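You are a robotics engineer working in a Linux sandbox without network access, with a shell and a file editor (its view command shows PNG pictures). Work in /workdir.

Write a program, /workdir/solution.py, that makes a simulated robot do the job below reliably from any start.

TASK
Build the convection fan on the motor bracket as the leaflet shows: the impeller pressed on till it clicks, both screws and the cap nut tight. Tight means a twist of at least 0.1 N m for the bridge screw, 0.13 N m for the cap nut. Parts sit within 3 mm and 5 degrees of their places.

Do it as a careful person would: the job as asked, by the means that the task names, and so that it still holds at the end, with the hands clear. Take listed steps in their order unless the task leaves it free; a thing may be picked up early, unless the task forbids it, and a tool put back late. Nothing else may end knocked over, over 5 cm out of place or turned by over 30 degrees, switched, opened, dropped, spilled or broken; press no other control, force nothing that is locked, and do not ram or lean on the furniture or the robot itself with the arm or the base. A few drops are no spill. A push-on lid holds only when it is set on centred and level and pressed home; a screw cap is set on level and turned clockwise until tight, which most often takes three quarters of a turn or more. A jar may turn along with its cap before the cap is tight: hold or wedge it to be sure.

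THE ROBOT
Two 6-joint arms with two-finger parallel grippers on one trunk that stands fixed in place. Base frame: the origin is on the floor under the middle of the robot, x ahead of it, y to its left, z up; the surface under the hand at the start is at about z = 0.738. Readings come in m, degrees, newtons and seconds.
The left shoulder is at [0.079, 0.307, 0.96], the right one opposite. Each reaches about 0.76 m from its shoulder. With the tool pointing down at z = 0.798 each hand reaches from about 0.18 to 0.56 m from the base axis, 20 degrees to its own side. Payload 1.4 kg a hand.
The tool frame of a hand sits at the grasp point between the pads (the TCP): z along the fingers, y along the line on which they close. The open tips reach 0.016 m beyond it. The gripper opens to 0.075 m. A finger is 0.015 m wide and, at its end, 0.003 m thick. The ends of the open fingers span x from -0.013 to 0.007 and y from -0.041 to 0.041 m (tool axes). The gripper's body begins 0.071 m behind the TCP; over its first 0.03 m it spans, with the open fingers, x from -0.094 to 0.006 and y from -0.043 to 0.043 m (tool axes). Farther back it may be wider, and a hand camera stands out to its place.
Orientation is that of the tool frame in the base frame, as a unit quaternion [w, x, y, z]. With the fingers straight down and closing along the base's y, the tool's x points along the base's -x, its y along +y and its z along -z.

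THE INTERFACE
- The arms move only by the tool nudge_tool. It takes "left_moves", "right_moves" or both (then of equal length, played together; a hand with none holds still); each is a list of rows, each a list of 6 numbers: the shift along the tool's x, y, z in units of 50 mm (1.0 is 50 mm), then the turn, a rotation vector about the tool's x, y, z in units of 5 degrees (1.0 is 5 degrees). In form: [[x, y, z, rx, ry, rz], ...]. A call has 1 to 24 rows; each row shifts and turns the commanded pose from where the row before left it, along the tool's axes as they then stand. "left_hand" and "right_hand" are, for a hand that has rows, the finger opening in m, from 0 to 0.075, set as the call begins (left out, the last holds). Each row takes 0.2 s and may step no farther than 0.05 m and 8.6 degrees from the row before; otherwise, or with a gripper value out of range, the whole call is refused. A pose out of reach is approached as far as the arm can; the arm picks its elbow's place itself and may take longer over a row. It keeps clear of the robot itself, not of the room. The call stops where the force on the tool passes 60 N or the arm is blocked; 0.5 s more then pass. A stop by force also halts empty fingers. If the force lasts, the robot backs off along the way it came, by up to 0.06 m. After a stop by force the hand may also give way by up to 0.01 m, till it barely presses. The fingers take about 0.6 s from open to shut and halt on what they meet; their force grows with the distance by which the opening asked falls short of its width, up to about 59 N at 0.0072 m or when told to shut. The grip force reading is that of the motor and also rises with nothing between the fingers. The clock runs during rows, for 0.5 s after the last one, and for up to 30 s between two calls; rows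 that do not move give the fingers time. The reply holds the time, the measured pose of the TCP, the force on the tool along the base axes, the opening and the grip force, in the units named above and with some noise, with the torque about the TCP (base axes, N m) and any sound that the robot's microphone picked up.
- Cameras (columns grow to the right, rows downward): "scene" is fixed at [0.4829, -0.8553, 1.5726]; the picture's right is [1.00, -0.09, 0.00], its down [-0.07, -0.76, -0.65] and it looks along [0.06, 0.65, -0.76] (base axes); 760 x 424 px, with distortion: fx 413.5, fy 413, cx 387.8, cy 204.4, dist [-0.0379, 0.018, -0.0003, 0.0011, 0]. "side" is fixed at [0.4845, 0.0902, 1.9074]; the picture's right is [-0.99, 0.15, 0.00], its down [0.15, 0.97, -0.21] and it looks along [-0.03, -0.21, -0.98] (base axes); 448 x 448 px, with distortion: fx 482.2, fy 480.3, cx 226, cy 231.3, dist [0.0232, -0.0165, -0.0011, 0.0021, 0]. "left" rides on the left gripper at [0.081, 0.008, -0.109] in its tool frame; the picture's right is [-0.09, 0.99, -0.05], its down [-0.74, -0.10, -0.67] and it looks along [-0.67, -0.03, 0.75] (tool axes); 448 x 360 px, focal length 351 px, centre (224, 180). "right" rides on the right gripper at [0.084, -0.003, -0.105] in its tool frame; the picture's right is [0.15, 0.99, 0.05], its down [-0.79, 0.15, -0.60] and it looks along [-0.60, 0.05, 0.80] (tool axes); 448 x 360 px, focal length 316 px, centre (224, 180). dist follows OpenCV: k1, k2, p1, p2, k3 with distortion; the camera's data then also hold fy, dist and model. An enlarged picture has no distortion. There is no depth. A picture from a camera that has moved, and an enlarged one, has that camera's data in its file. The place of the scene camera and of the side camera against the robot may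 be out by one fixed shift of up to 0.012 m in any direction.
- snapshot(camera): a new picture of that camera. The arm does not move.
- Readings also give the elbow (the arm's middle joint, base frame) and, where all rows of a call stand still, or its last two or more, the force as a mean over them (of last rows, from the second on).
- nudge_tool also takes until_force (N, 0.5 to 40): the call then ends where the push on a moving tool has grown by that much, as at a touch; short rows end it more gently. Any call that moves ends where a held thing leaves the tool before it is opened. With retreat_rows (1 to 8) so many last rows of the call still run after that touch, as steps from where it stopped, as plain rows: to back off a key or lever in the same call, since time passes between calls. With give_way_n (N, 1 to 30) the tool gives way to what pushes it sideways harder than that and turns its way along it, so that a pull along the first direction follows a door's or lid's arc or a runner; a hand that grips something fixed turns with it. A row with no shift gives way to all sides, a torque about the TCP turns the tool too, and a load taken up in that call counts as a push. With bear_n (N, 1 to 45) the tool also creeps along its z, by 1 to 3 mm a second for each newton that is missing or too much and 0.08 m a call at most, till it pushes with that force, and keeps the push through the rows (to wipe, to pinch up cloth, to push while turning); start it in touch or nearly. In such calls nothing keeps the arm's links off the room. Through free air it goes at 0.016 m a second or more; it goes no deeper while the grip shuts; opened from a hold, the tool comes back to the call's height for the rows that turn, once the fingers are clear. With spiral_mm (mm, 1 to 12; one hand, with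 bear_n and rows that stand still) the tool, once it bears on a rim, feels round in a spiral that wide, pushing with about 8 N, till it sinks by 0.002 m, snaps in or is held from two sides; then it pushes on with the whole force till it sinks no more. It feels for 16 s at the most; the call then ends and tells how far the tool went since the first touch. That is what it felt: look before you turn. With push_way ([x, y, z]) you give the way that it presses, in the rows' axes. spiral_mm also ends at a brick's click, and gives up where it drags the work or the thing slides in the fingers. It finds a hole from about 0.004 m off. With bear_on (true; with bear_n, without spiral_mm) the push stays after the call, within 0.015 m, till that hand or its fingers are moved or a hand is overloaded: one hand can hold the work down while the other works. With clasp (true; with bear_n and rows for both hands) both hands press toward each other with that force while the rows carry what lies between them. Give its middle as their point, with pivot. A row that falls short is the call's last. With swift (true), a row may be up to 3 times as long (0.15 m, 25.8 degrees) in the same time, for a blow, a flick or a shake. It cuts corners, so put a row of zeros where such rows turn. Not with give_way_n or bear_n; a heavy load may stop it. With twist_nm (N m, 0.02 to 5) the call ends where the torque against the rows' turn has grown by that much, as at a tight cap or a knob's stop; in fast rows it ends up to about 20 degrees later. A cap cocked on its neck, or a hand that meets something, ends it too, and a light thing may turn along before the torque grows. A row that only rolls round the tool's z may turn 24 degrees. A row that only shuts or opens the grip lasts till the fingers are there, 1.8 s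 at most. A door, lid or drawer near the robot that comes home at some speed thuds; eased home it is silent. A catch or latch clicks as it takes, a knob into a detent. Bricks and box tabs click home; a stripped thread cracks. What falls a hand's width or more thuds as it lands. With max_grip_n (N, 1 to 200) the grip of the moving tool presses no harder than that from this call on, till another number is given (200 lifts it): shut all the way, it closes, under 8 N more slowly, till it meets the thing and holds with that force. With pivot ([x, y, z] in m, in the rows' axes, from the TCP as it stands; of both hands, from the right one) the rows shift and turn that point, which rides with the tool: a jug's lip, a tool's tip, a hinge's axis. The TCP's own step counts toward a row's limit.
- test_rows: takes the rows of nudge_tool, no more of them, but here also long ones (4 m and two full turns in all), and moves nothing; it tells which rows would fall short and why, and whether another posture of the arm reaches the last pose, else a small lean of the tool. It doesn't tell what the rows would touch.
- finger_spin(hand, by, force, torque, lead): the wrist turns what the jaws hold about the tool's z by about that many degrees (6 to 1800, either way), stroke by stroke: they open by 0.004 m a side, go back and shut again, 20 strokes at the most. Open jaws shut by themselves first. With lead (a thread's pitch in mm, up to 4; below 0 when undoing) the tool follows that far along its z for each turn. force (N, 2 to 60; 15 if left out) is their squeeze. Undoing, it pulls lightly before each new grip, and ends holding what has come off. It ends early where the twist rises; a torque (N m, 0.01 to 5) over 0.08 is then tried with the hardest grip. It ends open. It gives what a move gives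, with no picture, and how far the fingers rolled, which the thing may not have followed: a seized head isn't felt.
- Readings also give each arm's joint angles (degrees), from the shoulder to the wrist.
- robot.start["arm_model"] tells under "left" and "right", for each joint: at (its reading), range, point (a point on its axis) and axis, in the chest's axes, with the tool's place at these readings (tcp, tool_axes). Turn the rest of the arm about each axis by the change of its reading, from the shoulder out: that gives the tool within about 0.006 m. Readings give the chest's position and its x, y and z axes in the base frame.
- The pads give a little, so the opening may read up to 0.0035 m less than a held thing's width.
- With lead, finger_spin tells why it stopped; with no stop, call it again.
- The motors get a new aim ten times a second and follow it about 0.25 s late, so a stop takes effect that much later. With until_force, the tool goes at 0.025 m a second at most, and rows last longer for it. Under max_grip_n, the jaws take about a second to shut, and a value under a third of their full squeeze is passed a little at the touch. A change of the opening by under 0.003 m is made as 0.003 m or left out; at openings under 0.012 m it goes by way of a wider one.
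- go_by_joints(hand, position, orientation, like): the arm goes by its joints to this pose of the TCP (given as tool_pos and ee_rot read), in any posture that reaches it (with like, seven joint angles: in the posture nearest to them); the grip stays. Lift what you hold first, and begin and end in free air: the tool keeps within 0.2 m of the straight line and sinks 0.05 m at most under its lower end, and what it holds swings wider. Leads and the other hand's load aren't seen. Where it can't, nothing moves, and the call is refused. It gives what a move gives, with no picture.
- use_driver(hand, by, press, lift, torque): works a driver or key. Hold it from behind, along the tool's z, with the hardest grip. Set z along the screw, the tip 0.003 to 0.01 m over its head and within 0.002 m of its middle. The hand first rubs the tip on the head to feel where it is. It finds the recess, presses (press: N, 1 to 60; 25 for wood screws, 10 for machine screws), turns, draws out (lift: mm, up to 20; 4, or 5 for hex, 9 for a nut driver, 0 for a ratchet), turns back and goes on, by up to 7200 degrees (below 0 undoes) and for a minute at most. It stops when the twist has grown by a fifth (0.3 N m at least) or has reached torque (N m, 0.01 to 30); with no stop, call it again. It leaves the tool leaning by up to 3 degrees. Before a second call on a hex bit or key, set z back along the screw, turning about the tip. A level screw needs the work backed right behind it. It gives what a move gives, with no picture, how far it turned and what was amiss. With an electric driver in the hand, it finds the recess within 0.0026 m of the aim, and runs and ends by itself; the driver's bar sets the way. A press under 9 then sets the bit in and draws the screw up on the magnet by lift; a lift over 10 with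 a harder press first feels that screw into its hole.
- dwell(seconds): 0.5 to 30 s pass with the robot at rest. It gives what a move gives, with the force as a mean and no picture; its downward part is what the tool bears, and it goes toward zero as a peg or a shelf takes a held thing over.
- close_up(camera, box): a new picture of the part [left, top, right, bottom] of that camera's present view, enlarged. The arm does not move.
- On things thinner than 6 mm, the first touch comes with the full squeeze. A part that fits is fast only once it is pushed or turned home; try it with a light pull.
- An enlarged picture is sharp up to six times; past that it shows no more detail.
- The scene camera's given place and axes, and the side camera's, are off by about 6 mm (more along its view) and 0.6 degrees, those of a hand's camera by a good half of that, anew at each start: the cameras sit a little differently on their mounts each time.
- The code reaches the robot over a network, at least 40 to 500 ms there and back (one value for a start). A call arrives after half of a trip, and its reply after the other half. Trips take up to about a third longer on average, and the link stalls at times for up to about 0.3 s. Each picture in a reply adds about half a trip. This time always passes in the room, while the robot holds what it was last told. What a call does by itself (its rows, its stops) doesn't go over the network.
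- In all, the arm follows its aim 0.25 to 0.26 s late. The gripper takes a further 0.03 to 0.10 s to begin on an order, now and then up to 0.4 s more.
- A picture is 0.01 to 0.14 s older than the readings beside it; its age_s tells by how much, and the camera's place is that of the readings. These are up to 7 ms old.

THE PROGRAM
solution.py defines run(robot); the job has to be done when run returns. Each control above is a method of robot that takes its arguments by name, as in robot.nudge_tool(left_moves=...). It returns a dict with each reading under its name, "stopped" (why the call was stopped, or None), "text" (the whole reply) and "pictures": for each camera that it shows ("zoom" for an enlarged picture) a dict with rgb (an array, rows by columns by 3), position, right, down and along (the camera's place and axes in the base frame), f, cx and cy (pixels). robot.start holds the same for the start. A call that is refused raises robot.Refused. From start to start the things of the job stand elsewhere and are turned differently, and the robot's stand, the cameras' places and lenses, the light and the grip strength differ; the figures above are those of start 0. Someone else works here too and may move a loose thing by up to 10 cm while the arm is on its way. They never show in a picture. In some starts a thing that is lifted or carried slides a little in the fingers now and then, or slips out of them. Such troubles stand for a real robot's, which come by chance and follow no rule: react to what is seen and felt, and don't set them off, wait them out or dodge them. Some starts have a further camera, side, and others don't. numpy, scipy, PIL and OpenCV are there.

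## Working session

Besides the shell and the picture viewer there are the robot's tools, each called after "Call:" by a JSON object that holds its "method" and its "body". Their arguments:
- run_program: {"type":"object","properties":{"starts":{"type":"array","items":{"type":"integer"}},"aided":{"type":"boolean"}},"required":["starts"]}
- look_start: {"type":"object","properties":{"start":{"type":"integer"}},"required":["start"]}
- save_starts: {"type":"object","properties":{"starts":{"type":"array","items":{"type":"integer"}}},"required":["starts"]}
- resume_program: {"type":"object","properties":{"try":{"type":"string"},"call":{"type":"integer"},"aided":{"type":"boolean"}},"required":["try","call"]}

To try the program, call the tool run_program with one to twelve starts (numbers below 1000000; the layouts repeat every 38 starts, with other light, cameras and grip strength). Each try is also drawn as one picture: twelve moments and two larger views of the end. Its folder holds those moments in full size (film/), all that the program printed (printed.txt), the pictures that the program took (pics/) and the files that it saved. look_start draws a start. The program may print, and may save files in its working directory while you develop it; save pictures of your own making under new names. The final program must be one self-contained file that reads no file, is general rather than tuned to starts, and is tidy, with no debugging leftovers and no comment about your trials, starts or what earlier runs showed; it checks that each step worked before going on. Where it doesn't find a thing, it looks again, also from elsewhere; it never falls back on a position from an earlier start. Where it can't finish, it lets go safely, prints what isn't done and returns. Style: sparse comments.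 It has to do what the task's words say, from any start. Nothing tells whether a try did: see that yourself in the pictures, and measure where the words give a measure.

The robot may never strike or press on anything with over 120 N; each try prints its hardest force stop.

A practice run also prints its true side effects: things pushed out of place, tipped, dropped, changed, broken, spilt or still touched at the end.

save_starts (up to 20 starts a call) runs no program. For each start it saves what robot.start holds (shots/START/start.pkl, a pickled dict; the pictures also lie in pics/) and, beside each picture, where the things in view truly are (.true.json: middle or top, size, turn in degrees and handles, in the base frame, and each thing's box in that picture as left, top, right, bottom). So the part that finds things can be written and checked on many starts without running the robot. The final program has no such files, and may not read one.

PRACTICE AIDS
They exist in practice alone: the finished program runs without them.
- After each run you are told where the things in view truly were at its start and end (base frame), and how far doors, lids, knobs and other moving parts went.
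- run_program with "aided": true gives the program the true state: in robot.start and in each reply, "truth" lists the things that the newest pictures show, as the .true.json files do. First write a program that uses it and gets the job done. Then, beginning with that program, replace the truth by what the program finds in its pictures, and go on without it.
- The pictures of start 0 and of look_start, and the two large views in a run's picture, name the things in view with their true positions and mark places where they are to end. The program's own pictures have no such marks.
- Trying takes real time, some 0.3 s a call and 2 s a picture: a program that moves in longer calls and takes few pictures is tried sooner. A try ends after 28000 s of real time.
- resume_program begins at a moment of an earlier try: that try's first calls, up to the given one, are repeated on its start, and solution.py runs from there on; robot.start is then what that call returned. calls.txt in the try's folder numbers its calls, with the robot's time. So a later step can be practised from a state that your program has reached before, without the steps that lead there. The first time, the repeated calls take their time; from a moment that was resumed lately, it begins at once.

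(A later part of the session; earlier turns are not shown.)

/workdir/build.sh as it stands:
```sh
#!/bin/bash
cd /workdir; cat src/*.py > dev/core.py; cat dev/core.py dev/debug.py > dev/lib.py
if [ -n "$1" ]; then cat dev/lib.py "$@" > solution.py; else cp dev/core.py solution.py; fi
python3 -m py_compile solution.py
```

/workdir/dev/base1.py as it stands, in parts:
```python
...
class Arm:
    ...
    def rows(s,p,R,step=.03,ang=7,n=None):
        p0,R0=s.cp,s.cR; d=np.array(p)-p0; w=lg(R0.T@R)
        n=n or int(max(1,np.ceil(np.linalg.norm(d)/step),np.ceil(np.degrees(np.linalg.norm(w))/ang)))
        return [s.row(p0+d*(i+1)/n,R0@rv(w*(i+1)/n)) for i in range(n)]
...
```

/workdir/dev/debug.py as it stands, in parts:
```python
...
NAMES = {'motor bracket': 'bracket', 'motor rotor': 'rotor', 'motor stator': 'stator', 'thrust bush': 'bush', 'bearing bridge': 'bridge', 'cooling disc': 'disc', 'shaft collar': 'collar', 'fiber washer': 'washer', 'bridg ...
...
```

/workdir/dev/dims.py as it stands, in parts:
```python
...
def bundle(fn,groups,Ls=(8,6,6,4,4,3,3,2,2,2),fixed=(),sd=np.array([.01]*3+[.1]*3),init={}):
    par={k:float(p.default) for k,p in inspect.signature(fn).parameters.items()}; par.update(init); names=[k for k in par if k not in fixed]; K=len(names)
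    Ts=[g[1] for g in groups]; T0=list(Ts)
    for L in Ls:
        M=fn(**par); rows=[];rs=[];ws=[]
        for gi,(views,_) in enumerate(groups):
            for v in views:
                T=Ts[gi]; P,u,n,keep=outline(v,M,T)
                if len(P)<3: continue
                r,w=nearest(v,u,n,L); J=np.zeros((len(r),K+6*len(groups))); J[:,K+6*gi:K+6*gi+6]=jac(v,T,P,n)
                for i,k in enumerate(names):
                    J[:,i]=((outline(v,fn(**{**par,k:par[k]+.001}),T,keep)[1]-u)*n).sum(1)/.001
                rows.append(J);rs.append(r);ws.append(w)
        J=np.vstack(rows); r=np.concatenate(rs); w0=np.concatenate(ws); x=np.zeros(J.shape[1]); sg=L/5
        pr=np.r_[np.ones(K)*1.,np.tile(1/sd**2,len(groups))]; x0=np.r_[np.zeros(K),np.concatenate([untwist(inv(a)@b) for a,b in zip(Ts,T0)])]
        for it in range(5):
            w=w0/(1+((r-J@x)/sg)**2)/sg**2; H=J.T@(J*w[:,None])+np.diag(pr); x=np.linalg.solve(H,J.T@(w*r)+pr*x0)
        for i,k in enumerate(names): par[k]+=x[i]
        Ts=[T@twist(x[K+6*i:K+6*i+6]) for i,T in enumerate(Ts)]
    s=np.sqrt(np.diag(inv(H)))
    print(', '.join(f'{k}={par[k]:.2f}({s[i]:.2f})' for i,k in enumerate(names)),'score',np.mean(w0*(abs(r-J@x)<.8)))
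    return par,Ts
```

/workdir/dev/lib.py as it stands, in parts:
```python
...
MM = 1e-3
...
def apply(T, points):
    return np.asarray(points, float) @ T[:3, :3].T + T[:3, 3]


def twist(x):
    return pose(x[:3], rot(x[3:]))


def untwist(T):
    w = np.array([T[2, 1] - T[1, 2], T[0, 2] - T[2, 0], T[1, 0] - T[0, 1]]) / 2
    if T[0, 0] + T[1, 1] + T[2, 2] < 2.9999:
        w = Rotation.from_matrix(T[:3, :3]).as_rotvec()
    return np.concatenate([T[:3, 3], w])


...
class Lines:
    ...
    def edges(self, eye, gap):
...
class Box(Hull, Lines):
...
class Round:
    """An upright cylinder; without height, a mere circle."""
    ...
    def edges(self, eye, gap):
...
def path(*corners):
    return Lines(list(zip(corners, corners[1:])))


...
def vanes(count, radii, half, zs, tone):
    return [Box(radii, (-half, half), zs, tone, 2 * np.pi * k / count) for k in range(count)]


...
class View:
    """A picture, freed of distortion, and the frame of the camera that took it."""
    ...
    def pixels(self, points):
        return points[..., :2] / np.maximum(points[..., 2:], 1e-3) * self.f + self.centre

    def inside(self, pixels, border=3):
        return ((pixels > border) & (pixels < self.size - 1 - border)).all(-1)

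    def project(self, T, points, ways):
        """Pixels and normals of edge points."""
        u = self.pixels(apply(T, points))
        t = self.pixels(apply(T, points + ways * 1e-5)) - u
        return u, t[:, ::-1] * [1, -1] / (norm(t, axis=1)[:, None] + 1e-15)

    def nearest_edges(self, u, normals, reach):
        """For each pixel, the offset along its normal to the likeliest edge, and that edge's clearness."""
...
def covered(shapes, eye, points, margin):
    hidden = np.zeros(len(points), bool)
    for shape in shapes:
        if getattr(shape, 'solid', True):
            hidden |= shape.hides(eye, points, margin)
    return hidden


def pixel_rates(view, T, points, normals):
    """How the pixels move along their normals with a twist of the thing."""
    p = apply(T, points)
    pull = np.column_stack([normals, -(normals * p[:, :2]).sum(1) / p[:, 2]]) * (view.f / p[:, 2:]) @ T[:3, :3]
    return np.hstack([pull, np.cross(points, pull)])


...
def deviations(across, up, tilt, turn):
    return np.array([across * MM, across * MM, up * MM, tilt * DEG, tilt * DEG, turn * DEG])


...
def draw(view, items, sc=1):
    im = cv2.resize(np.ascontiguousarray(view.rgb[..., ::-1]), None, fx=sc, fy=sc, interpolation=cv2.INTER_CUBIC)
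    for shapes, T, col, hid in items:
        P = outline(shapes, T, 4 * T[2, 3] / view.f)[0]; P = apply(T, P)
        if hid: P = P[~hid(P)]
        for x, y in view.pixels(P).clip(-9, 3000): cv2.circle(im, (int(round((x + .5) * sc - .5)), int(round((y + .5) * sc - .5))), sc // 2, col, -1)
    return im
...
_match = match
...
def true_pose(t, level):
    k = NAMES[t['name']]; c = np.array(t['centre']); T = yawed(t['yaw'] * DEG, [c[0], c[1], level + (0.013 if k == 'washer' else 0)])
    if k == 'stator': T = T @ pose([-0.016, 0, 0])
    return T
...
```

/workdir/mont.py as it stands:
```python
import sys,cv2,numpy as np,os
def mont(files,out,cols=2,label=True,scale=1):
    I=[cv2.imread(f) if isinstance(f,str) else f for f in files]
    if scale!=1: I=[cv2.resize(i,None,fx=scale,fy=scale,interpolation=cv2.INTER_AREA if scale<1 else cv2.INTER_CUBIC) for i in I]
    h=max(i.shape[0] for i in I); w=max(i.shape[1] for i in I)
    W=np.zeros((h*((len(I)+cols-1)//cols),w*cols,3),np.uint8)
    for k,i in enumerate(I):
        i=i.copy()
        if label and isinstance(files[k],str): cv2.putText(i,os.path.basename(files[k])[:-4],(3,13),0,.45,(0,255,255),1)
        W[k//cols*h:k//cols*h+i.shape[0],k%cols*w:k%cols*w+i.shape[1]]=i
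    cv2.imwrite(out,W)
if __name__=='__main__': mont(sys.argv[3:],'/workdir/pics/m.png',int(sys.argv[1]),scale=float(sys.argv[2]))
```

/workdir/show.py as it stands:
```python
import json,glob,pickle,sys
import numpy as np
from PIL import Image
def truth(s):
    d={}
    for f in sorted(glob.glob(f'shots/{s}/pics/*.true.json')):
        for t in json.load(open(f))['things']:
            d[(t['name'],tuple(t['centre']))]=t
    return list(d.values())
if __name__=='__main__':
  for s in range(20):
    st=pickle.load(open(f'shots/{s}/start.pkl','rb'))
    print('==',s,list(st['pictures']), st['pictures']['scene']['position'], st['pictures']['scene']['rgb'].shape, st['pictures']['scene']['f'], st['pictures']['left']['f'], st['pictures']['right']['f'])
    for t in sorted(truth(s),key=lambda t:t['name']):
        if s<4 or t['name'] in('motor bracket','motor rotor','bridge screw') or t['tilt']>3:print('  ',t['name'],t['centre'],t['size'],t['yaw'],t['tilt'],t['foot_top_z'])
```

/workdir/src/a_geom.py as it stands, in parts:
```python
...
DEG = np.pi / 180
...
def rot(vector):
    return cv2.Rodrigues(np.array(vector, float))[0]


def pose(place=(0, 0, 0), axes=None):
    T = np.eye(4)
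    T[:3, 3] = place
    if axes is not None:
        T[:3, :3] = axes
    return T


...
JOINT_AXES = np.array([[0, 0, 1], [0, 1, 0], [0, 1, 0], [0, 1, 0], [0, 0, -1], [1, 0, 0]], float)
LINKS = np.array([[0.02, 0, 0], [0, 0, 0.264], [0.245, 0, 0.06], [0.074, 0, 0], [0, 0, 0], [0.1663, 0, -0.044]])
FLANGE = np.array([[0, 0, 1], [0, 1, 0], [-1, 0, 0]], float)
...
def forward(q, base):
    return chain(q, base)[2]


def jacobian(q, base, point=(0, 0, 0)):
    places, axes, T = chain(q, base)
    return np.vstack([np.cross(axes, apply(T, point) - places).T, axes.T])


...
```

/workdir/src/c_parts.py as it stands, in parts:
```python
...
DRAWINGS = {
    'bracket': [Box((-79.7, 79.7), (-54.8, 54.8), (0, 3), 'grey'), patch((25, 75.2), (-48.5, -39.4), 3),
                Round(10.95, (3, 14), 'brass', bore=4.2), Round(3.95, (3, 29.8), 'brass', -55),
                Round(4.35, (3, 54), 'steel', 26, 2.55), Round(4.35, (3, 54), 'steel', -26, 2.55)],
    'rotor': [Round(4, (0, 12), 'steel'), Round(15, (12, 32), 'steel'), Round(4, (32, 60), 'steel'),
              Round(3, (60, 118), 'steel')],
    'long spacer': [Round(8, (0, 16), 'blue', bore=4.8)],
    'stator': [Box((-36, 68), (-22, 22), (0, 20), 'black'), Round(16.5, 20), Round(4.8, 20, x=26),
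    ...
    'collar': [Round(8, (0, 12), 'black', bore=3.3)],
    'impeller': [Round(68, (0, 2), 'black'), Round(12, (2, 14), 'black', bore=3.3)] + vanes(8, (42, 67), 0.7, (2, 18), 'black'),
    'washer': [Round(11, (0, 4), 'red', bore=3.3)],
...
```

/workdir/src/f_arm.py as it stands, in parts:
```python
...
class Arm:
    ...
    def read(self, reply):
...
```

View /workdir/pics/m.png

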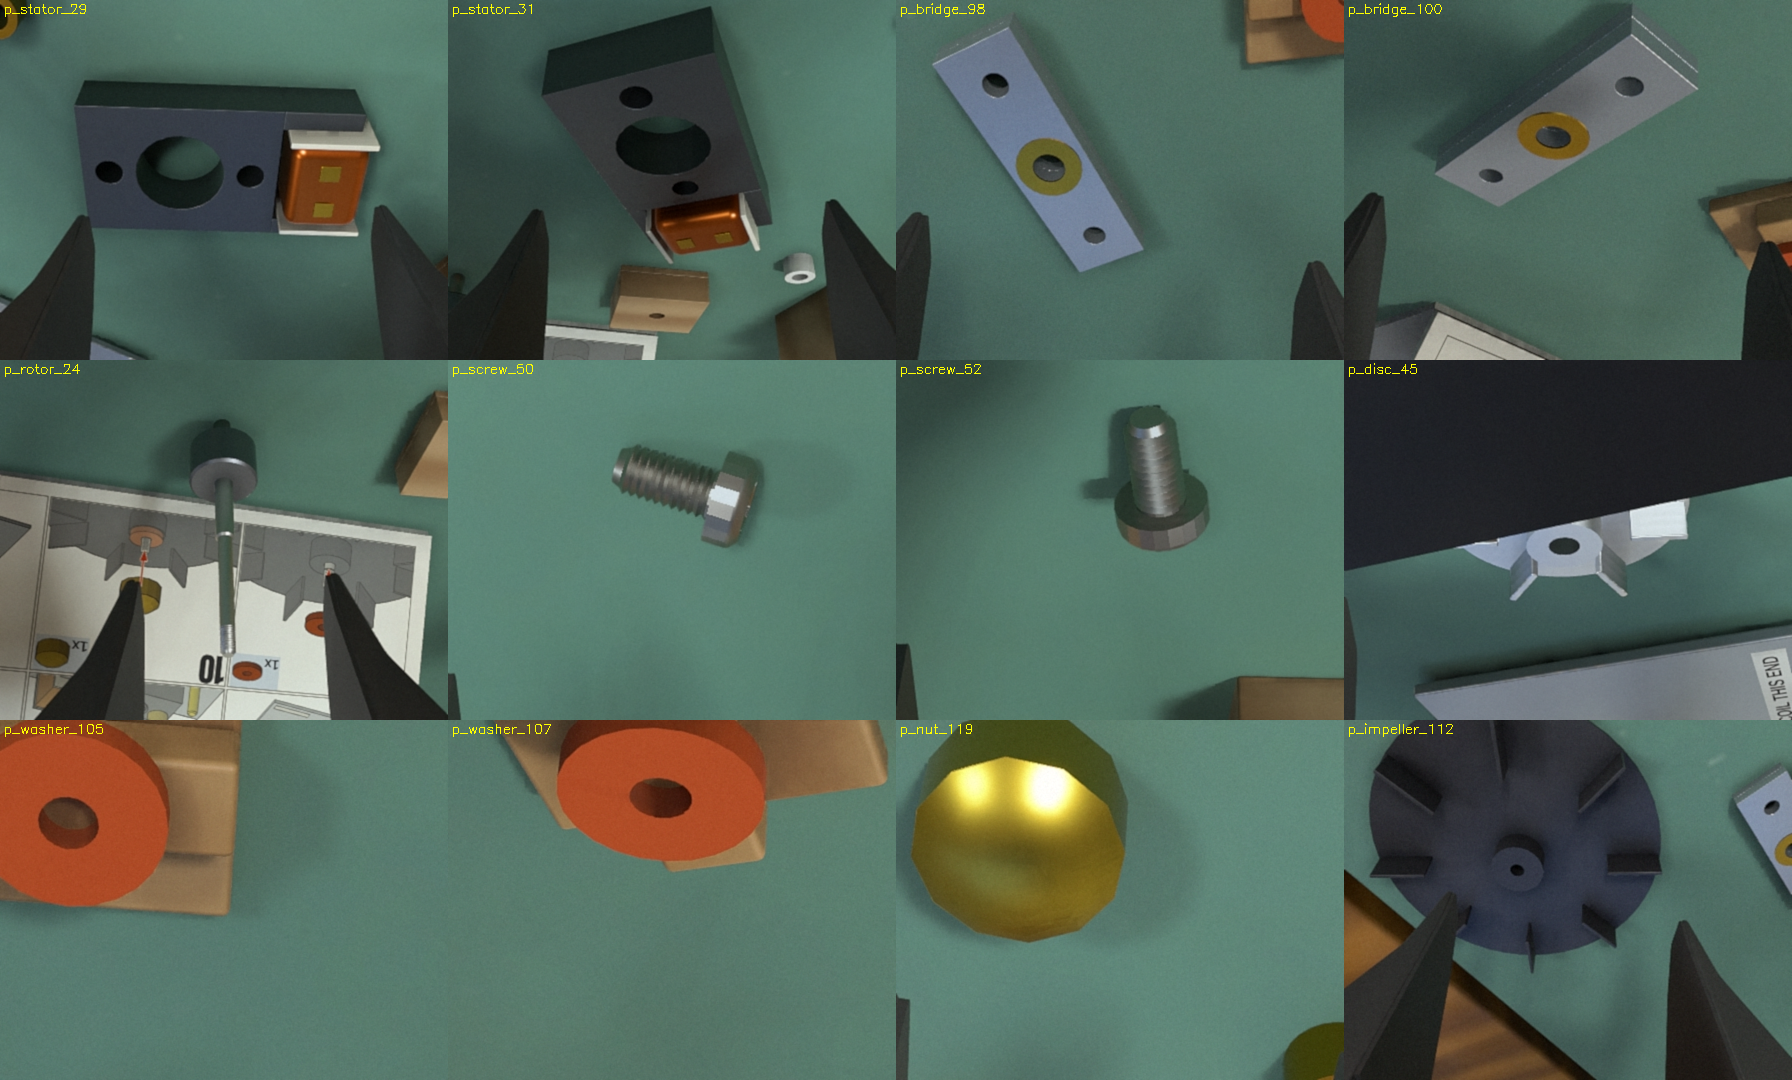

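```bash
cd /workdir && cat > dev/dims2.py <<'EOF'
import sys; sys.path.insert(0,'/workdir/dev')
from lib import *
import lib, inspect, pickle, glob
sys.path.insert(0,'/workdir')
from mont import mont
def load(run):
    P=[]
    for f in sorted(glob.glob(f'/workdir/runs/{run}*/pics*.pkl'),key=lambda f:int(f.split('pics')[-1][:-4])): P+=pickle.load(open(f,'rb'))
    return {p['n']:p for p in P}
def view(p):
    v=View(dict(rgb=cv2.imdecode(p['png'],1),f=p['f'],cx=p['cx'],cy=p['cy']),None); v.C=p['C']; return v
NOH=lambda P:np.zeros(len(P),bool)
def alledges(M,T,gap):
    eye=inv(T)[:3,3]; E=[s.edges(eye,gap) for s in M]; return np.vstack([e[0] for e in E]),np.vstack([e[1] for e in E])
def bundle(fn,items,Ls=(10,10,8,8,6,6,4,4,3,3,2,2),fixed=(),sd=np.array([.01]*3+[.03]*3),init={},psd=1.,hid=None):
    par={k:float(p.default) for k,p in inspect.signature(fn).parameters.items()}; par.update(init); names=[k for k in par if k not in fixed]; K=len(names)
    Ts=[g[1] for g in items]; T0=list(Ts)
    for L in Ls:
        M=fn(**par); rows=[];rs=[];ws=[]
        for gi,(vs,_) in enumerate(items):
          for v in (vs if isinstance(vs,list) else [vs]):
            T=Ts[gi]; gap=3.01*T[2,3]/v.f
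            mk=lambda pp:(lambda m:m(v) if callable(m) else m)(fn(**pp))
            M=mk(par); P,W=alledges(M,T,gap); u,n=v.project(T,P,W)
            keep=v.inside(u)&~covered(M,inv(T)[:3,3],P,-3e-5)
            if getattr(v,'hid',None): keep&=~v.hid(apply(T,P))
            P,u,n=P[keep],u[keep],n[keep]
            if len(P)<3: continue
            r,w=v.nearest_edges(u,n,L); J=np.zeros((len(r),K+6*len(items))); J[:,K+6*gi:K+6*gi+6]=pixel_rates(v,T,P,n)
            for i,k in enumerate(names):
                P2=alledges(mk({**par,k:par[k]+1e-5}),T,gap)[0]
                if len(P2)==len(keep): J[:,i]=((v.pixels(apply(T,P2[keep]))-u)*n).sum(1)/1e-5
            rows.append(J);rs.append(r);ws.append(w)
        J=np.vstack(rows); r=np.concatenate(rs); w0=np.concatenate(ws); x=np.zeros(J.shape[1]); sg=L/5
        pr=np.r_[np.ones(K)/psd**2,np.tile(1/sd**2,len(items))]; x0=np.r_[np.zeros(K),np.concatenate([untwist(inv(a)@b) for a,b in zip(Ts,T0)])]
        for it in range(5):
            w=w0/(1+((r-J@x)/sg)**2)/sg**2; H=J.T@(J*w[:,None])+np.diag(pr); x=np.linalg.solve(H,J.T@(w*r)+pr*x0)
        for i,k in enumerate(names): par[k]+=x[i]
        Ts=[T@twist(x[K+6*i:K+6*i+6]) for i,T in enumerate(Ts)]
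    s=np.sqrt(np.diag(inv(H)))
    print(fn.__name__,', '.join(f'{k}={par[k]:.2f}({s[i]:.2f})' for i,k in enumerate(names)),'score %.2f'%np.mean(w0*(abs(r-J@x)<.8)))
    ims=[]
    for (vs,_),T in zip(items,Ts):
        for v in (vs if isinstance(vs,list) else [vs]):
            M=fn(**par); ims.append(draw(v,[(M(v) if callable(M) else M,T,(0,0,255),getattr(v,'hid',None))]))
    return par,Ts,ims
EOF
cat > /tmp/d1.py <<'EOF'
import sys; sys.path.insert(0,'/workdir/dev')
from dims2 import *
PP=load('009')
def stator(x0=-36,x1=36,w=23,h=20,rb=16,rh=5,d=26,x2=66,fx0=38,fx1=68,fy=18,fz=28):
    return [Box((x0,x1),(-w,w),(0,h)),Round(rb,h),Round(rh,h,x=d),Round(rh,h,x=-d),Box((x1,x2),(-w,w),(0,h)),Box((fx0,fx1),(-fy,fy),(0,fz))]
def bridge(a=37,b=11,h=9,rr=8.5,rb=4.3,rh=3,d=26):
    return [Box((-a,a),(-b,b),(0,h)),Round(rr,h,bore=rb),Round(rh,h,x=d),Round(rh,h,x=-d)]
def longspacer(r=8,h=16,b=5.1): return [Round(r,(0,h),bore=b)]
def shortspacer(r=8,h=12,b=5.1): return [Round(r,(0,h),bore=b)]
def bush(r=8,h=10.5,b=4.4): return [Round(r,(0,h),bore=b)]
def washer(r=11,h=4,b=3.3): return [Round(r,(0,h),bore=b)]
def impeller(r=68,t=2,rh=12,h=14,b=3.3,v0=42,v1=67,vt=.7,vh=18): return [Round(r,(0,t)),Round(rh,(t,h),bore=b)]+vanes(8,(v0,v1),vt,(t,vh),None)
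ims=[]
for fn,ns,fx in [(stator,(29,31),['d']),(bridge,(98,100),['d']),(longspacer,(84,86),['r']),(shortspacer,(17,19,91,93),['r']),(bush,(36,38),['r']),(washer,(105,107),['r']),(impeller,(112,114),['r'])]:
    items=[]
    for n in ns:
        p=PP[n]; v=view(p); T=inv(v.C)@true_pose(p['tag'],p['level'])
        f=lib._match(v,fn(),T,np.diag(deviations(7,5,1,3)**2),NOH,tries=4)
        print(n,'%.2f'%f.score,v.C[:3,:3]@(f.T-T)[:3,3]/MM,p['tag']['size'],p['tag']['centre'],p['level'])
        items.append((v,f.T))
    ims+=bundle(fn,items,fixed=fx)[2]
mont(ims,'/workdir/pics/m.png',4)
EOF
python3 /tmp/d1.py
```

```text
29 0.54 [ 0.69 -0.04 -4.94] [0.104, 0.054, 0.029] [0.431, 0.175, 0.763] 0.7448486431585822
31 0.55 [-0.67  1.8  -4.62] [0.104, 0.054, 0.029] [0.431, 0.175, 0.763] 0.7448486431585822
stator x0=-35.92(0.04), x1=36.11(0.05), w=26.88(0.03), h=19.66(0.05), rb=16.06(0.03), rh=4.84(0.02), x2=63.90(0.08), fx0=37.68(0.07), fx1=69.17(0.09), fy=17.90(0.03), fz=28.83(0.07) score 0.76
98 0.57 [ -9.76 -17.23  -7.36] [0.074, 0.022, 0.009] [0.5, -0.256, 0.753] 0.7486384427458064
100 0.62 [ -9.67 -14.68  -5.61] [0.074, 0.022, 0.009] [0.5, -0.256, 0.753] 0.7486384427458064
bridge a=37.03(0.03), b=10.92(0.03), h=5.08(0.04), rr=8.93(0.02), rb=4.15(0.02), rh=3.14(0.01) score 0.76
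84 0.91 [-6.28 -5.24 -4.71] [0.016, 0.016, 0.016] [0.294, -0.092, 0.757] 0.7486384427458064
86 0.95 [-6.82 -3.93 -2.65] [0.016, 0.016, 0.016] [0.294, -0.092, 0.757] 0.7486384427458064
longspacer h=16.02(0.03), b=5.09(0.01) score 0.91
17 0.93 [ 0.39 -0.98 -4.55] [0.016, 0.016, 0.012] [0.337, 0.18, 0.755] 0.7448486431585822
19 0.97 [-1.41  1.66 -3.07] [0.016, 0.016, 0.012] [0.337, 0.18, 0.755] 0.7448486431585822
91 0.95 [ -5.28 -12.81  -6.78] [0.016, 0.016, 0.012] [0.453, -0.123, 0.755] 0.7486384427458064
93 0.94 [-5.52 -9.76 -5.15] [0.016, 0.016, 0.012] [0.453, -0.123, 0.755] 0.7486384427458064
shortspacer h=12.05(0.02), b=5.09(0.00) score 0.92
36 0.94 [ 0.76  1.69 -5.78] [0.016, 0.016, 0.01] [0.521, 0.267, 0.754] 0.7448486431585822
38 0.93 [-2.09  2.8  -4.64] [0.016, 0.016, 0.01] [0.521, 0.267, 0.754] 0.7448486431585822
bush h=10.49(0.02), b=4.39(0.01) score 0.93
105 0.94 [ -6.76 -15.34  -6.63] [0.022, 0.022, 0.004] [0.479, -0.171, 0.764] 0.7486384427458064
107 0.93 [ -6.71 -12.24  -5.  ] [0.022, 0.022, 0.004] [0.479, -0.171, 0.764] 0.7486384427458064
washer h=3.98(0.04), b=3.30(0.01) score 0.92
112 0.78 [-14.55 -18.75  -8.4 ] [0.136, 0.136, 0.018] [0.431, -0.364, 0.758] 0.7486384427458064
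114 0.77 [-13.95 -15.93  -6.64] [0.136, 0.136, 0.018] [0.431, -0.364, 0.758] 0.7486384427458064
impeller t=0.40(0.28), rh=11.83(0.02), h=12.96(0.28), b=2.98(0.05), v0=41.70(0.03), v1=67.34(0.04), vt=0.17(0.01), vh=15.85(0.27) score 0.64
```

View /workdir/pics/m.png

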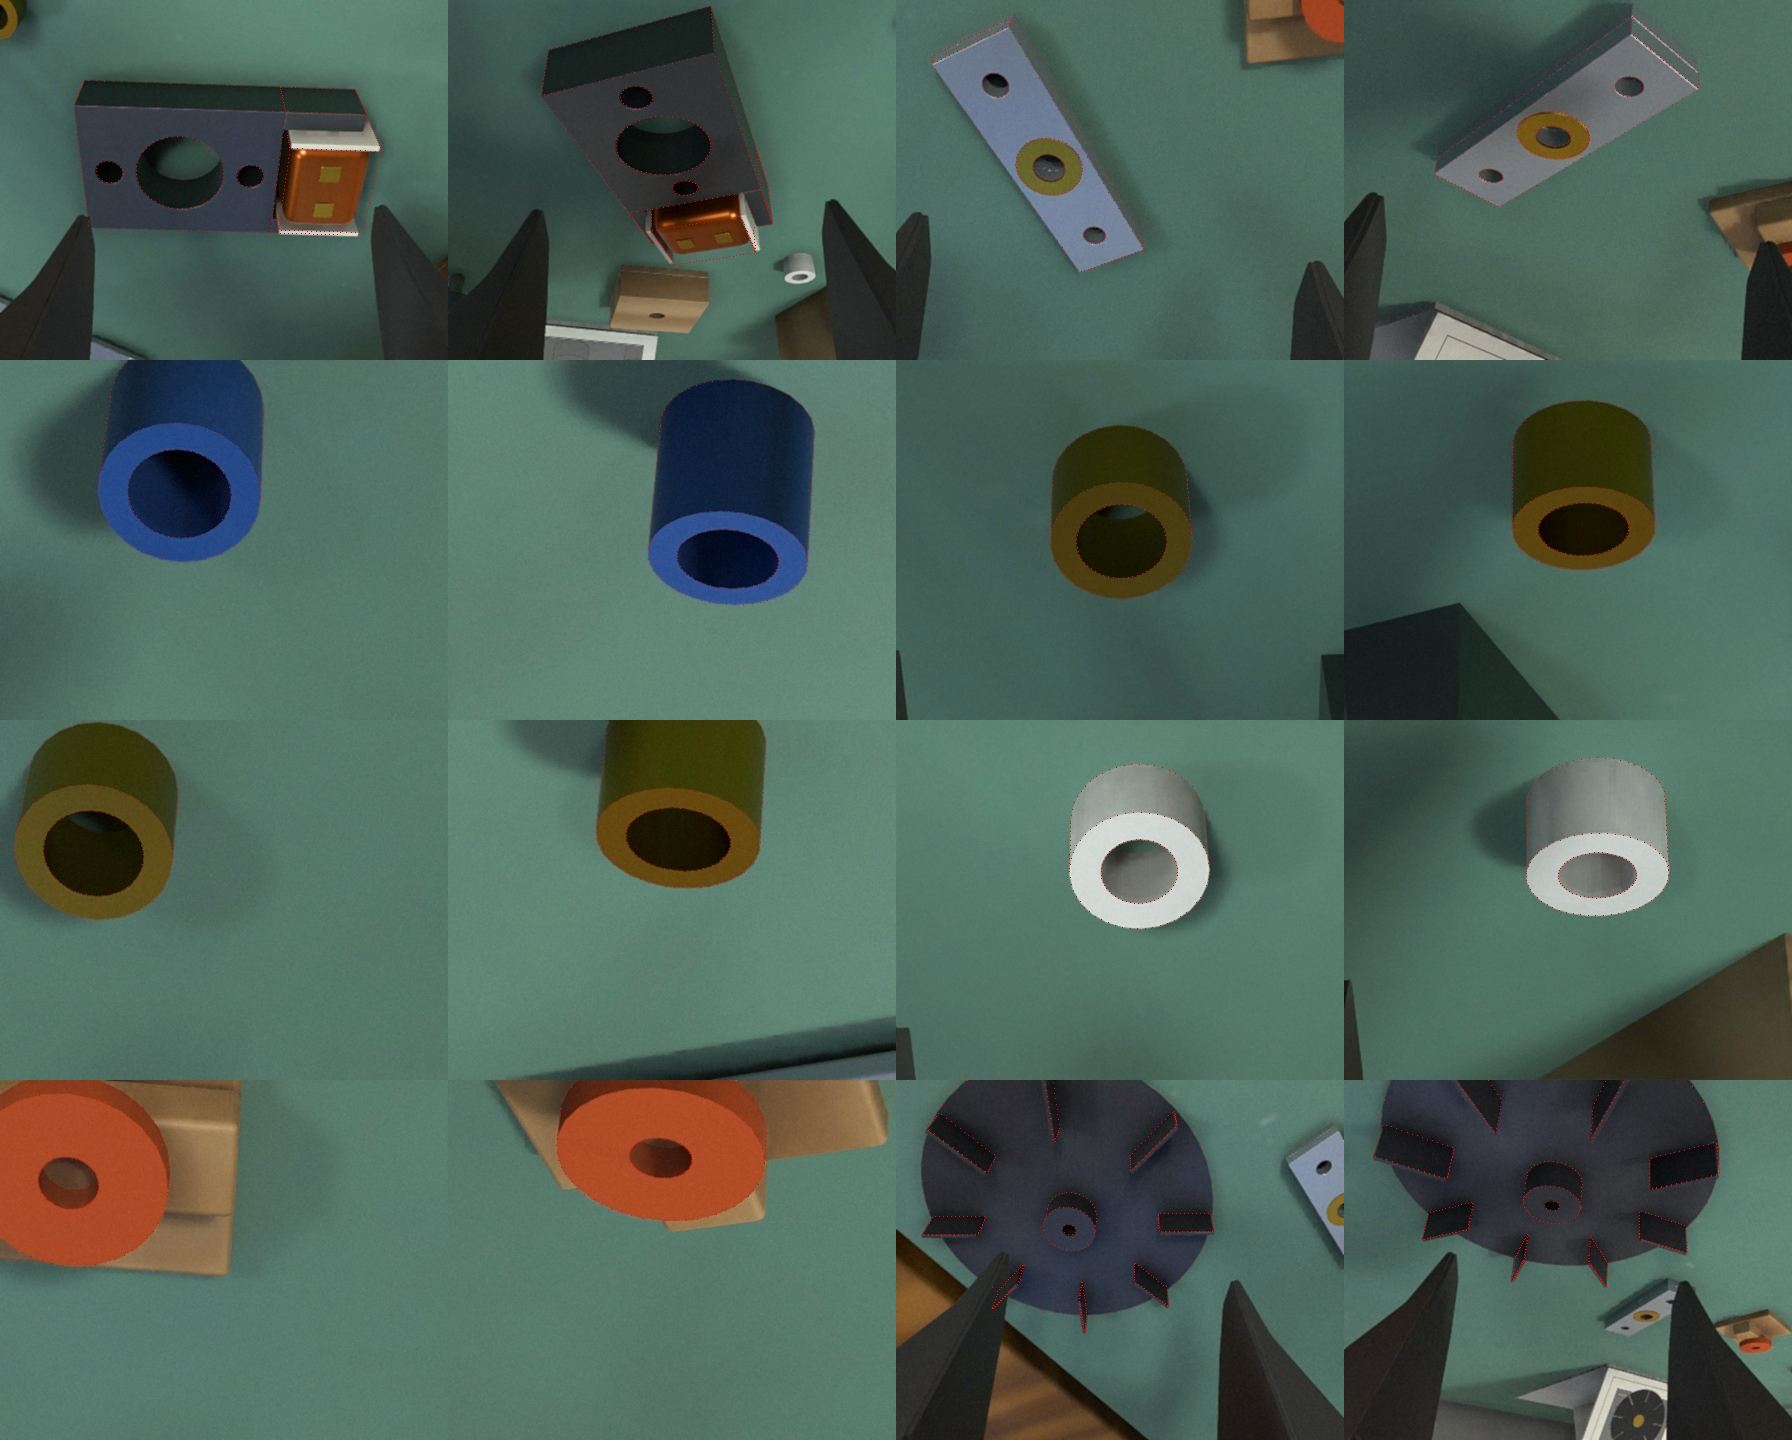

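```bash
cd /workdir && python3 - <<'EOF'
import re
s=open('src/c_parts.py').read()
a=s.index("    'long spacer'"); b=s.index("    'screw'")
s=s[:a]+"""    'long spacer': [Round(8, (0, 16), 'blue', bore=5.1)],
    'stator': [Box((-36, 36), (-27, 27), (0, 20), 'black'), Round(16.1, 20), Round(4.85, 20, x=26),
               Round(4.85, 20, x=-26), Box((39, 66), (-17, 17), (2, 27), 'copper'),
               Box((36, 64), (19, 27), (0, 20), 'black'), Box((36, 64), (-27, -19), (0, 20), 'black'),
               Box((37.7, 68), (17, 19), (0, 29)), Box((37.7, 68), (-19, -17), (0, 29))],
    'short spacer': [Round(8, (0, 12), 'brass', bore=5.1)],
    'bush': [Round(8, (0, 10.5), 'white', bore=4.4)],
    'bridge': [Box((-37, 37), (-11, 11), (0, 9), 'grey'), Round(8.95, 9, 'brass', bore=4.15),
               Round(3.15, 9, x=26), Round(3.15, 9, x=-26)],
"""+s[b:]
s=s.replace("Round(12, (2, 14), 'black', bore=3.3)] + vanes(8, (42, 67), 0.7,","Round(11.9, (2, 15), 'black', bore=3.1)] + vanes(8, (42, 67.3), 0.5,")
open('src/c_parts.py','w').write(s)
EOF
./build.sh dev/e4.py; grep -v err runs/009_start14/log.txt | head -40
cat > /tmp/d2.py <<'EOF'
import sys; sys.path.insert(0,'/workdir/dev')
from dims2 import *
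from scipy.optimize import least_squares
from show import truth
import os; os.chdir('/workdir')
PP=load('009'); CALLS,FITS=pickle.load(open('runs/009_start14/log.pkl','rb'))
TR=[t for t in truth(14) if t['name'] in NAMES]
level=np.mean([t['centre'][2]-t['size'][2]/2 for t in TR if NAMES[t['name']] not in('washer','screw')]); print(level)
D={'left':[],'right':[]}
br=[t for t in TR if t['name']=='motor bracket'][0]
for f in FITS:
    p=PP[f['n']]
    if p['cam'] in D: D[p['cam']].append((p,f['T'],f['info'],true_pose(br,level),'bracket'))
for n,p in PP.items():
    if isinstance(p.get('tag'),dict) and NAMES[p['tag']['name']] in('stator','bridge','long spacer','short spacer','bush','impeller'):
        k=NAMES[p['tag']['name']]; v=view(p); T=inv(v.C)@true_pose(p['tag'],p['level'])
        f=lib._match(v,DRAWINGS[k],T,np.diag(deviations(9,7,2,3)**2),NOH,tries=4); D[p['cam']].append((p,f.T,f.info,true_pose(p['tag'],level),k))
pickle.dump({s:[(d[0]['arms'][s=='right'],)+d[1:] for d in D[s]] for s in D},open('/tmp/D14.pkl','wb'))
EOF
python3 /tmp/d2.py
cat > /tmp/d3.py <<'EOF'
import sys; sys.path.insert(0,'/workdir/dev')
from dims2 import *
from scipy.optimize import least_squares
D=pickle.load(open('/tmp/D14.pkl','rb')); st=pickle.load(open('/workdir/shots/14/start.pkl','rb'))
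for side in D:
    base=np.array(st['arm_model'][side]['point'][0])*[1,1,0]+st['chest position']
    for name,sd in [('basic',np.r_[[4]*6,0,.7,.7,1.5,1.5,1,2.5,2.5,3,.4,.4,.4,[1e-3]*6,[1e-3]*6]),('tool',np.r_[[4]*6,0,.7,.7,1.5,1.5,1,2.5,2.5,3,.4,.4,.4,[3]*6,[1e-3]*6]),('base',np.r_[[4]*6,0,.7,.7,1.5,1.5,1,2.5,2.5,3,.4,.4,.4,[1e-3]*6,[5]*3,[1]*3]),('sag',np.r_[[4]*6,0,[5]*5,2.5,2.5,3,.4,.4,.4,[1e-3]*12])]:
        un=np.r_[[DEG]*12,([MM]*3+[DEG]*3)*3]
        def errs(z):
            x=z*sd*un; out=[]
            for a,T,info,W,k in D[side]:
                q=a[0]; ld=-jacobian(q,base,(-.04,0,-.12))[2]/.3
                C=pose(base)@twist(x[24:30])@forward(q+x[:6]+x[6:12]*ld-np.array([1,0,0,1,1,1])*.08*DEG*a[5],np.zeros(3))@twist(x[18:24])@a[3]@twist(x[12:18])
                out.append(untwist(inv(W)@C@T))
            return out
        Ls=[np.linalg.cholesky(inv(inv(d[2]+np.eye(6)*1e-2)+np.diag(deviations(.5,.5,.12,.3)**2))).T for d in D[side]]
        r=least_squares(lambda z:np.concatenate([L@e for L,e in zip(Ls,errs(z))]+[z]),np.zeros(30))
        x=r.x*sd; print(side,name,'cost %.1f'%(2*r.cost),len(D[side]),'off',x[:6],'sag',x[6:12],'cam',x[12:18],x[18:24] if name=='tool' else x[24:])
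        if name=='basic':
            for d,e in zip(D[side],errs(r.x)): print('   ',d[4],d[3][:3,:3]@e[:3]/MM,d[3][:3,:3]@e[3:]/DEG)
EOF
python3 /tmp/d3.py
```

```text
#1    fit scene bracket score 0.87 n 388 share 1.00 strain 2.0 d [11.32  4.33  6.9 ] [0.17 0.17 0.08]
#2    fit side bracket score 0.83 n 397 share 1.00 strain 1.4 d [4.05 2.92 5.35] [ 0.03  0.22 -0.32]
#5    fit left bracket score 0.80 n 283 share 0.98 strain 4.2 d [ 2.09 -3.87  7.84] [ 1.56 -2.18 -4.31]
#7    fit left bracket score 0.77 n 318 share 0.99 strain 3.1 d [ 3.   -1.89  1.66] [-0.15 -0.15  0.2 ]
#9    fit left bracket score 0.77 n 251 share 0.94 strain 2.0 d [ 1.44 -2.6   0.62] [0.16 0.09 0.05]
#11    fit left bracket score 0.82 n 231 share 0.96 strain 10.4 d [0.5  2.53 1.69] [ 0.17  0.22 -0.19]
#13    fit left bracket score 0.88 n 278 share 0.90 strain 3.7 d [-2.05 -0.46 -0.23] [-0.05  0.17 -0.08]
#22 skip
#72    fit right bracket score 0.86 n 296 share 1.00 strain 5.6 d [ 0.27 27.67 21.41] [ 4.96 -1.49 -2.11]
#74    fit right bracket score 0.78 n 323 share 0.99 strain 21.4 d [0.97 2.55 7.72] [ 0.68 -0.65  0.17]
#76    fit right bracket score 0.79 n 267 share 0.97 strain 5.9 d [-0.32 -1.92 -1.61] [-0.09 -0.53 -0.06]
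#78    fit right bracket score 0.84 n 228 share 0.95 strain 4.7 d [ 0.67 -0.85  1.24] [-0.2   0.17  0.02]
#80    fit right bracket score 0.88 n 270 share 0.85 strain 1.5 d [-0.13 -0.36 -0.3 ] [ 0.13  0.05 -0.1 ]
#138 real 133.43841195106506 cpu 2.293486361
0.7488461538461538
left basic cost 287.6 11 off [ 1.18 -0.04 -1.99 -0.32  1.77 -3.61] sag [ 0.   -0.05  3.38 -0.3   0.68 -0.  ] cam [-2.1   2.45 -3.25  0.28 -0.3  -0.09] [ 0.  0.  0.  0. -0.  0.]
    bracket [-0.75 -0.56  0.77] [ 0.08  0.19 -0.3 ]
    bracket [ 0.9  -1.4   0.75] [-0.04  0.09 -0.1 ]
    bracket [1.31 1.55 1.54] [ 0.71 -0.05 -0.09]
    bracket [0.65 0.15 3.46] [-0.07  0.23 -0.35]
    bracket [-0.61  0.57  2.28] [ 0.35  0.41 -0.13]
    short spacer [ 0.85 -1.93 -1.39] [0.33 0.17 0.2 ]
    short spacer [ 0.36 -0.88 -0.27] [-0.04  0.03  0.01]
    stator [-0.03 -1.5  -2.08] [-0.56 -0.21 -0.12]
    stator [-1.2   0.06 -0.94] [-0.04 -0.21  0.99]
    bush [-1.14  0.59 -2.27] [0.6  0.45 0.16]
    bush [-2.5   1.1  -1.19] [0.54 0.15 0.03]
left tool cost 284.6 11 off [ 1.19 -0.   -2.01 -0.37  1.76 -3.14] sag [ 0.   -0.07  3.45 -0.43  0.58 -0.  ] cam [-1.24  0.75 -1.65 -0.05 -0.07 -0.  ] [ 0.04 -1.76 -2.    0.23  0.36 -0.42]
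left base cost 114.3 11 off [ 1.02  0.35 -0.15 -0.51  2.89 -4.05] sag [-0.    0.4   0.97  0.9   1.65 -0.  ] cam [-3.2   1.76 -4.2   0.02 -0.21  0.04] [ 1.47  3.08  1.24  0.65 -0.94  0.06]
left sag cost 245.7 11 off [ 1.25  1.17 -3.75 -0.76  1.77 -3.51] sag [ 0.   -0.87  6.04 -3.82  1.34 -0.05] cam [-2.3   4.5  -4.95  0.28 -0.33 -0.1 ] [ 0.  0.  0.  0. -0.  0.]
right basic cost 2915.4 13 off [ 0.31  4.98 -6.15  3.49  2.9  -1.78] sag [ -0.    -2.13   4.53   2.57 -10.88   0.01] cam [-0.28 -0.57 -0.3   0.61 -0.41 -0.34] [ 0.  0.  0. -0. -0. -0.]
    bracket [-2.38  0.45  2.73] [-0.65 -0.34 -0.9 ]
    bracket [-4.08  3.57  2.4 ] [-0.06  0.33 -0.8 ]
    bracket [-0.85  1.03  2.89] [-0.31 -1.37 -0.85]
    bracket [-3.69  3.25  4.55] [ 0.06  0.19 -0.89]
    bracket [-4.03  2.39  3.57] [-0.3  -0.14 -0.95]
    long spacer [-2.06  7.87 -1.43] [ 0.4   0.24 -0.21]
    long spacer [-3.21  6.98  1.2 ] [-0.41  0.04 -0.25]
    short spacer [-0.72 -0.87 -2.34] [ 0.34 -0.27 -0.22]
    short spacer [-1.21  1.42 -0.3 ] [-0.3  -0.43 -0.24]
    bridge [-2.23 -6.9  -2.04] [ 0.36  0.26 -0.8 ]
    bridge [ 3.55 -0.44 -5.64] [ 2.74 -0.47 -1.04]
    impeller [ -2.7  -12.69  -5.15] [-0.63 -0.02  0.04]
    impeller [ -3.38 -10.21  -2.79] [-0.42  0.17 -0.09]
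right tool cost 2911.5 13 off [ 0.3   4.96 -6.13  3.48  2.88 -1.59] sag [ -0.    -2.12   4.51   2.59 -10.92   0.01] cam [-0.53 -0.75 -0.2   0.05 -0.04 -0.01] [ 0.82 -0.89  0.55  0.6   0.49 -0.21]
right base cost 342.5 13 off [ 0.35  0.32 -0.03  3.04  1.82 -2.1 ] sag [ 0.    0.04  1.81  0.97  2.29 -0.01] cam [-0.29 -1.75 -3.86 -0.17 -0.19 -0.15] [18.43  5.68 -1.4  -0.76 -0.79  0.02]
right sag cost 2658.0 13 off [ 0.46  7.56 -8.88  2.59  3.47 -1.8 ] sag [  0.    -3.62   8.34  -4.34 -39.12   0.12] cam [-0.97  4.16 -5.66  0.96 -0.2  -0.09] [ 0.  0.  0. -0. -0. -0.]
```

```bash
cd /workdir && cat > /tmp/d3.py <<'EOF'
import sys; sys.path.insert(0,'/workdir/dev')
from dims2 import *
from scipy.optimize import least_squares
D=pickle.load(open('/tmp/D14.pkl','rb')); st=pickle.load(open('/workdir/shots/14/start.pkl','rb'))
G=dict(off=np.ones(6)*4*DEG,sag=np.array([0,1,1,1.5,1.5,1])*DEG,cam=deviations(2.5,3,.4,.4),gain=np.ones(6)*3*DEG,quad=np.ones(6)*2*DEG,base=deviations(5,5,1,1),links=np.ones(18)*2*MM,axes=np.ones(18)*.7*DEG,lash=np.ones(6)*.2*DEG)
def fk(q,x):
    p,R=np.zeros(3),np.eye(3)
    for j in range(6):
        R=R@rot(x['axes'][3*j:3*j+3])@rot(JOINT_AXES[j]*q[j]); p=p+R@(LINKS[j]+x['links'][3*j:3*j+3])
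    return pose(p,R@FLANGE)
for side in D:
    base=np.array(st['arm_model'][side]['point'][0])*[1,1,0]+st['chest position']
    DD=[d for d in D[side]]
    LD=[-jacobian(d[0][0],base,(-.04,0,-.12))[2]/.3 for d in DD]
    for extra in [['gain'],['gain','quad'],['links'],['axes'],['gain','lash'],['gain','base'],['gain','quad','lash']]:
        use=['off','sag','cam']+extra
        def un(z):
            x={k:0*v for k,v in G.items()}; i=0
            for k in use: x[k]=z[i:i+len(G[k])]*G[k]; i+=len(G[k])
            return x
        def errs(z):
            x=un(z); out=[]
            for (a,T,info,W,k),ld in zip(DD,LD):
                q=a[0]
                C=pose(base)@twist(x['base'])@fk(q+x['off']+x['gain']*q+x['quad']*q*q/2+x['sag']*ld-(x['lash']+np.array([1,0,0,1,1,1])*.08*DEG)*a[5],x)@a[3]@twist(x['cam'])
                out.append(untwist(inv(W)@C@T))
            return out
        Ls=[np.linalg.cholesky(inv(inv(d[2]+np.eye(6)*1e-2)+np.diag((deviations(.5,.5,.12,.3)*(10 if d[4]=='bridge' else 1))**2))).T for d in DD]
        r=least_squares(lambda z:np.concatenate([L@e for L,e in zip(Ls,errs(z))]+[z]),np.zeros(sum(len(G[k]) for k in use)))
        x=un(r.x); print(side,extra,'cost %.1f'%(2*r.cost),len(DD),*[f"{k} {x[k]/DEG}" for k in use if k in('off','sag','gain','quad','lash')])
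    for d,e in zip(DD,errs(r.x)): print('   ',d[4],d[0][0]/DEG,d[3][:3,:3]@e[:3]/MM,d[3][:3,:3]@e[3:]/DEG)
EOF
python3 /tmp/d3.py
```

```text
left ['gain'] cost 216.8 11 off [ 1.18 -2.83 -0.35 -0.34  1.67 -3.56] sag [-0.    3.52  1.65 -1.38 -0.12 -0.  ] gain [ 0.01 -3.37 -0.14 -0.03 -0.73 -0.  ]
left ['gain', 'quad'] cost 189.5 11 off [ 1.08 -3.09 -0.97 -0.14  1.72 -3.57] sag [-0.    3.45  2.2  -1.84 -0.04 -0.  ] gain [-0.93 -2.06 -0.52  0.45 -0.15  0.09] quad [-2.08 -2.61  1.6  -1.26  3.3  -0.04]
left ['links'] cost 188.9 11 off [ 0.59  0.55 -2.26 -0.52  1.9  -4.17] sag [-0.   -0.68  4.44 -0.45  1.86 -0.  ]
left ['axes'] cost 101.2 11 off [ 1.14  0.29 -0.32  0.32  3.48 -4.61] sag [0.   0.38 0.89 0.89 1.31 0.  ]
left ['gain', 'lash'] cost 201.0 11 off [ 1.05 -2.79 -0.5  -0.48  1.75 -3.47] sag [-0.    3.54  1.9  -1.09 -0.06 -0.  ] gain [-0.22 -3.43 -0.11 -0.02 -0.7  -0.16] lash [ 0.13  0.02  0.05 -0.01  0.12  0.07]
left ['gain', 'base'] cost 87.8 11 off [ 0.8  -0.73 -0.59  1.23  2.62 -4.15] sag [-0.    1.24  1.08 -1.85  0.13 -0.  ] gain [-0.11 -0.79 -0.25 -1.08 -2.03  0.1 ]
left ['gain', 'quad', 'lash'] cost 170.8 11 off [ 0.91 -2.84 -1.18 -0.39  1.8  -3.39] sag [-0.    3.39  2.55 -1.35  0.01 -0.  ] gain [-1.5  -2.27 -0.51  0.71 -0.56  0.08] quad [-2.81 -2.31  1.59 -1.56  1.57 -0.41] lash [0.15 0.03 0.08 0.01 0.14 0.1 ]
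    bracket [-38.74  29.42  -9.44  60.23   0.46  -0.28] [ 0.13 -0.35 -0.85] [-0.03  0.2  -0.21]
    bracket [-40.    17.04  28.33  13.9   -1.79   3.37] [ 1.67 -1.32 -0.48] [-0.13  0.07 -0.07]
    bracket [-32.75  44.28 -32.29  73.55   7.14  69.94] [0.28 1.07 1.02] [ 0.54 -0.08 -0.04]
    bracket [-48.68  32.71 -10.58  57.21 -13.29 -43.9 ] [ 1.15 -0.39  1.94] [-0.07  0.28 -0.45]
    bracket [-40.04  39.82 -16.67  56.17  -2.28   3.43] [-1.07  0.26  1.51] [ 0.4   0.23 -0.33]
    short spacer [-25.82  16.32  31.34  37.82   0.46  37.04] [ 0.63 -0.93 -0.09] [ 0.21 -0.04  0.36]
    short spacer [-34.77   2.74  52.12  16.09 -19.21 -38.72] [-0.57 -0.39  0.02] [-0.13  0.06 -0.04]
    stator [-20.69  32.24   4.76  48.47   0.58  37.33] [ 0.51 -0.64 -1.04] [-0.67 -0.49  0.01]
    stator [-27.13  18.63  30.43  21.47 -18.49 -36.28] [-0.76  0.24 -0.75] [-0.14 -0.22  0.93]
    bush [ -6.15  48.28 -21.    57.83   0.64  37.44] [-1.06  0.16 -0.13] [0.54 0.05 0.08]
    bush [-11.57  32.85  11.04  26.65 -18.17 -35.06] [-1.72  0.44 -0.82] [ 0.45  0.05 -0.19]
right ['gain'] cost 514.4 13 off [ 1.7   1.75 -3.11  2.9   2.62 -2.29] sag [ 0.    4.55  0.69 -2.41 -0.09 -0.  ] gain [-2.96 -7.11 -0.15  0.35 -1.49 -0.39]
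right ['gain', 'quad'] cost 467.9 13 off [ 1.68  1.76 -3.39  3.12  2.47 -2.45] sag [ 0.    4.5   0.83 -2.35  0.03 -0.  ] gain [-2.96 -7.04 -0.92  0.92 -1.57 -0.31] quad [ 0.02 -0.15  2.33 -1.59 -0.89  0.56]
right ['links'] cost 2092.5 13 off [ 0.96  0.11 -2.9   3.25  2.72 -1.39] sag [ 0.   -0.66  5.39  2.65 -4.8  -0.01]
right ['axes'] cost 856.2 13 off [-0.31  8.23 -4.51  2.7   5.09 -1.63] sag [ 0.   -1.8   2.46  2.11  2.14 -0.01]
right ['gain', 'lash'] cost 495.2 13 off [ 1.73  1.55 -3.61  3.37  2.55 -2.2 ] sag [ 0.    4.77  1.11 -2.26 -0.14 -0.  ] gain [-3.01 -7.32 -0.07  0.18 -1.87 -0.07] lash [-0.06 -0.04  0.06  0.05  0.15  0.19]
right ['gain', 'base'] cost 124.7 13 off [ 0.6  -0.54  1.19  4.47  1.82 -1.85] sag [ 0.    1.89  0.62 -1.6  -0.32  0.  ] gain [-0.01 -2.72 -0.94 -1.38 -1.84  0.28]
right ['gain', 'quad', 'lash'] cost 450.2 13 off [ 1.73  1.85 -3.73  3.3   2.39 -2.3 ] sag [ 0.    4.44  1.19 -1.96 -0.11 -0.  ] gain [-2.95 -7.08 -0.87  0.67 -1.82 -0.04] quad [-0.35  0.1   2.34 -1.35 -0.27  0.31] lash [-0.07  0.04  0.12  0.08  0.11  0.18]
    bracket [37.23 26.53 -5.38 58.36 -0.28 -0.3 ] [ 0.03 -0.15  0.28] [-0.37  0.14 -0.66]
    bracket [37.86 12.31 32.82 11.16 -2.39  3.1 ] [-0.12  1.15  0.22] [ 0.13  0.16 -0.58]
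    bracket [ 30.45  37.62 -22.86  67.09 -11.86 -63.54] [-0.02  0.44  0.66] [ 0.07 -0.29 -1.07]
    bracket [46.35 26.69 -2.58 51.86  8.4  50.67] [-0.33 -0.15  1.23] [-0.06  0.55 -1.17]
    bracket [37.42 34.35 -8.59 49.79 -2.53  3.35] [-0.22 -1.55  1.27] [-0.03  0.03 -1.26]
    long spacer [41.26 16.98 29.31 34.89 -0.55 36.87] [-0.15  2.32  1.25] [ 0.28  0.31 -0.44]
    long spacer [ 32.76   3.08  50.93  12.54 -19.79 -38.76] [-0.99  0.45  1.69] [-0.47  0.5  -0.63]
    short spacer [24.39 39.47 -6.1  47.64 -0.1  37.25] [-0.85 -0.95 -0.74] [ 0.45 -0.6   0.49]
    short spacer [ 18.57  25.73  21.99  18.63 -18.68 -35.32] [0.99 0.57 0.11] [-0.   -0.67  0.17]
    bridge [  5.88  42.34 -10.65  49.7    0.13  37.47] [-3.2   0.64 -0.26] [ 0.38 -0.1   0.9 ]
    bridge [  0.2   28.12  18.51  19.88 -18.93 -35.58] [ 4.82  5.6  -5.28] [ 2.95 -0.79  0.33]
    impeller [-9.66 28.74 11.21 41.5   0.05 37.37] [-0.43 -1.26 -3.07] [-0.69 -0.26  2.53]
    impeller [-16.77  14.81  36.18  15.06 -19.48 -36.55] [-1.15 -0.65 -2.51] [-0.26  0.1   2.13]
```

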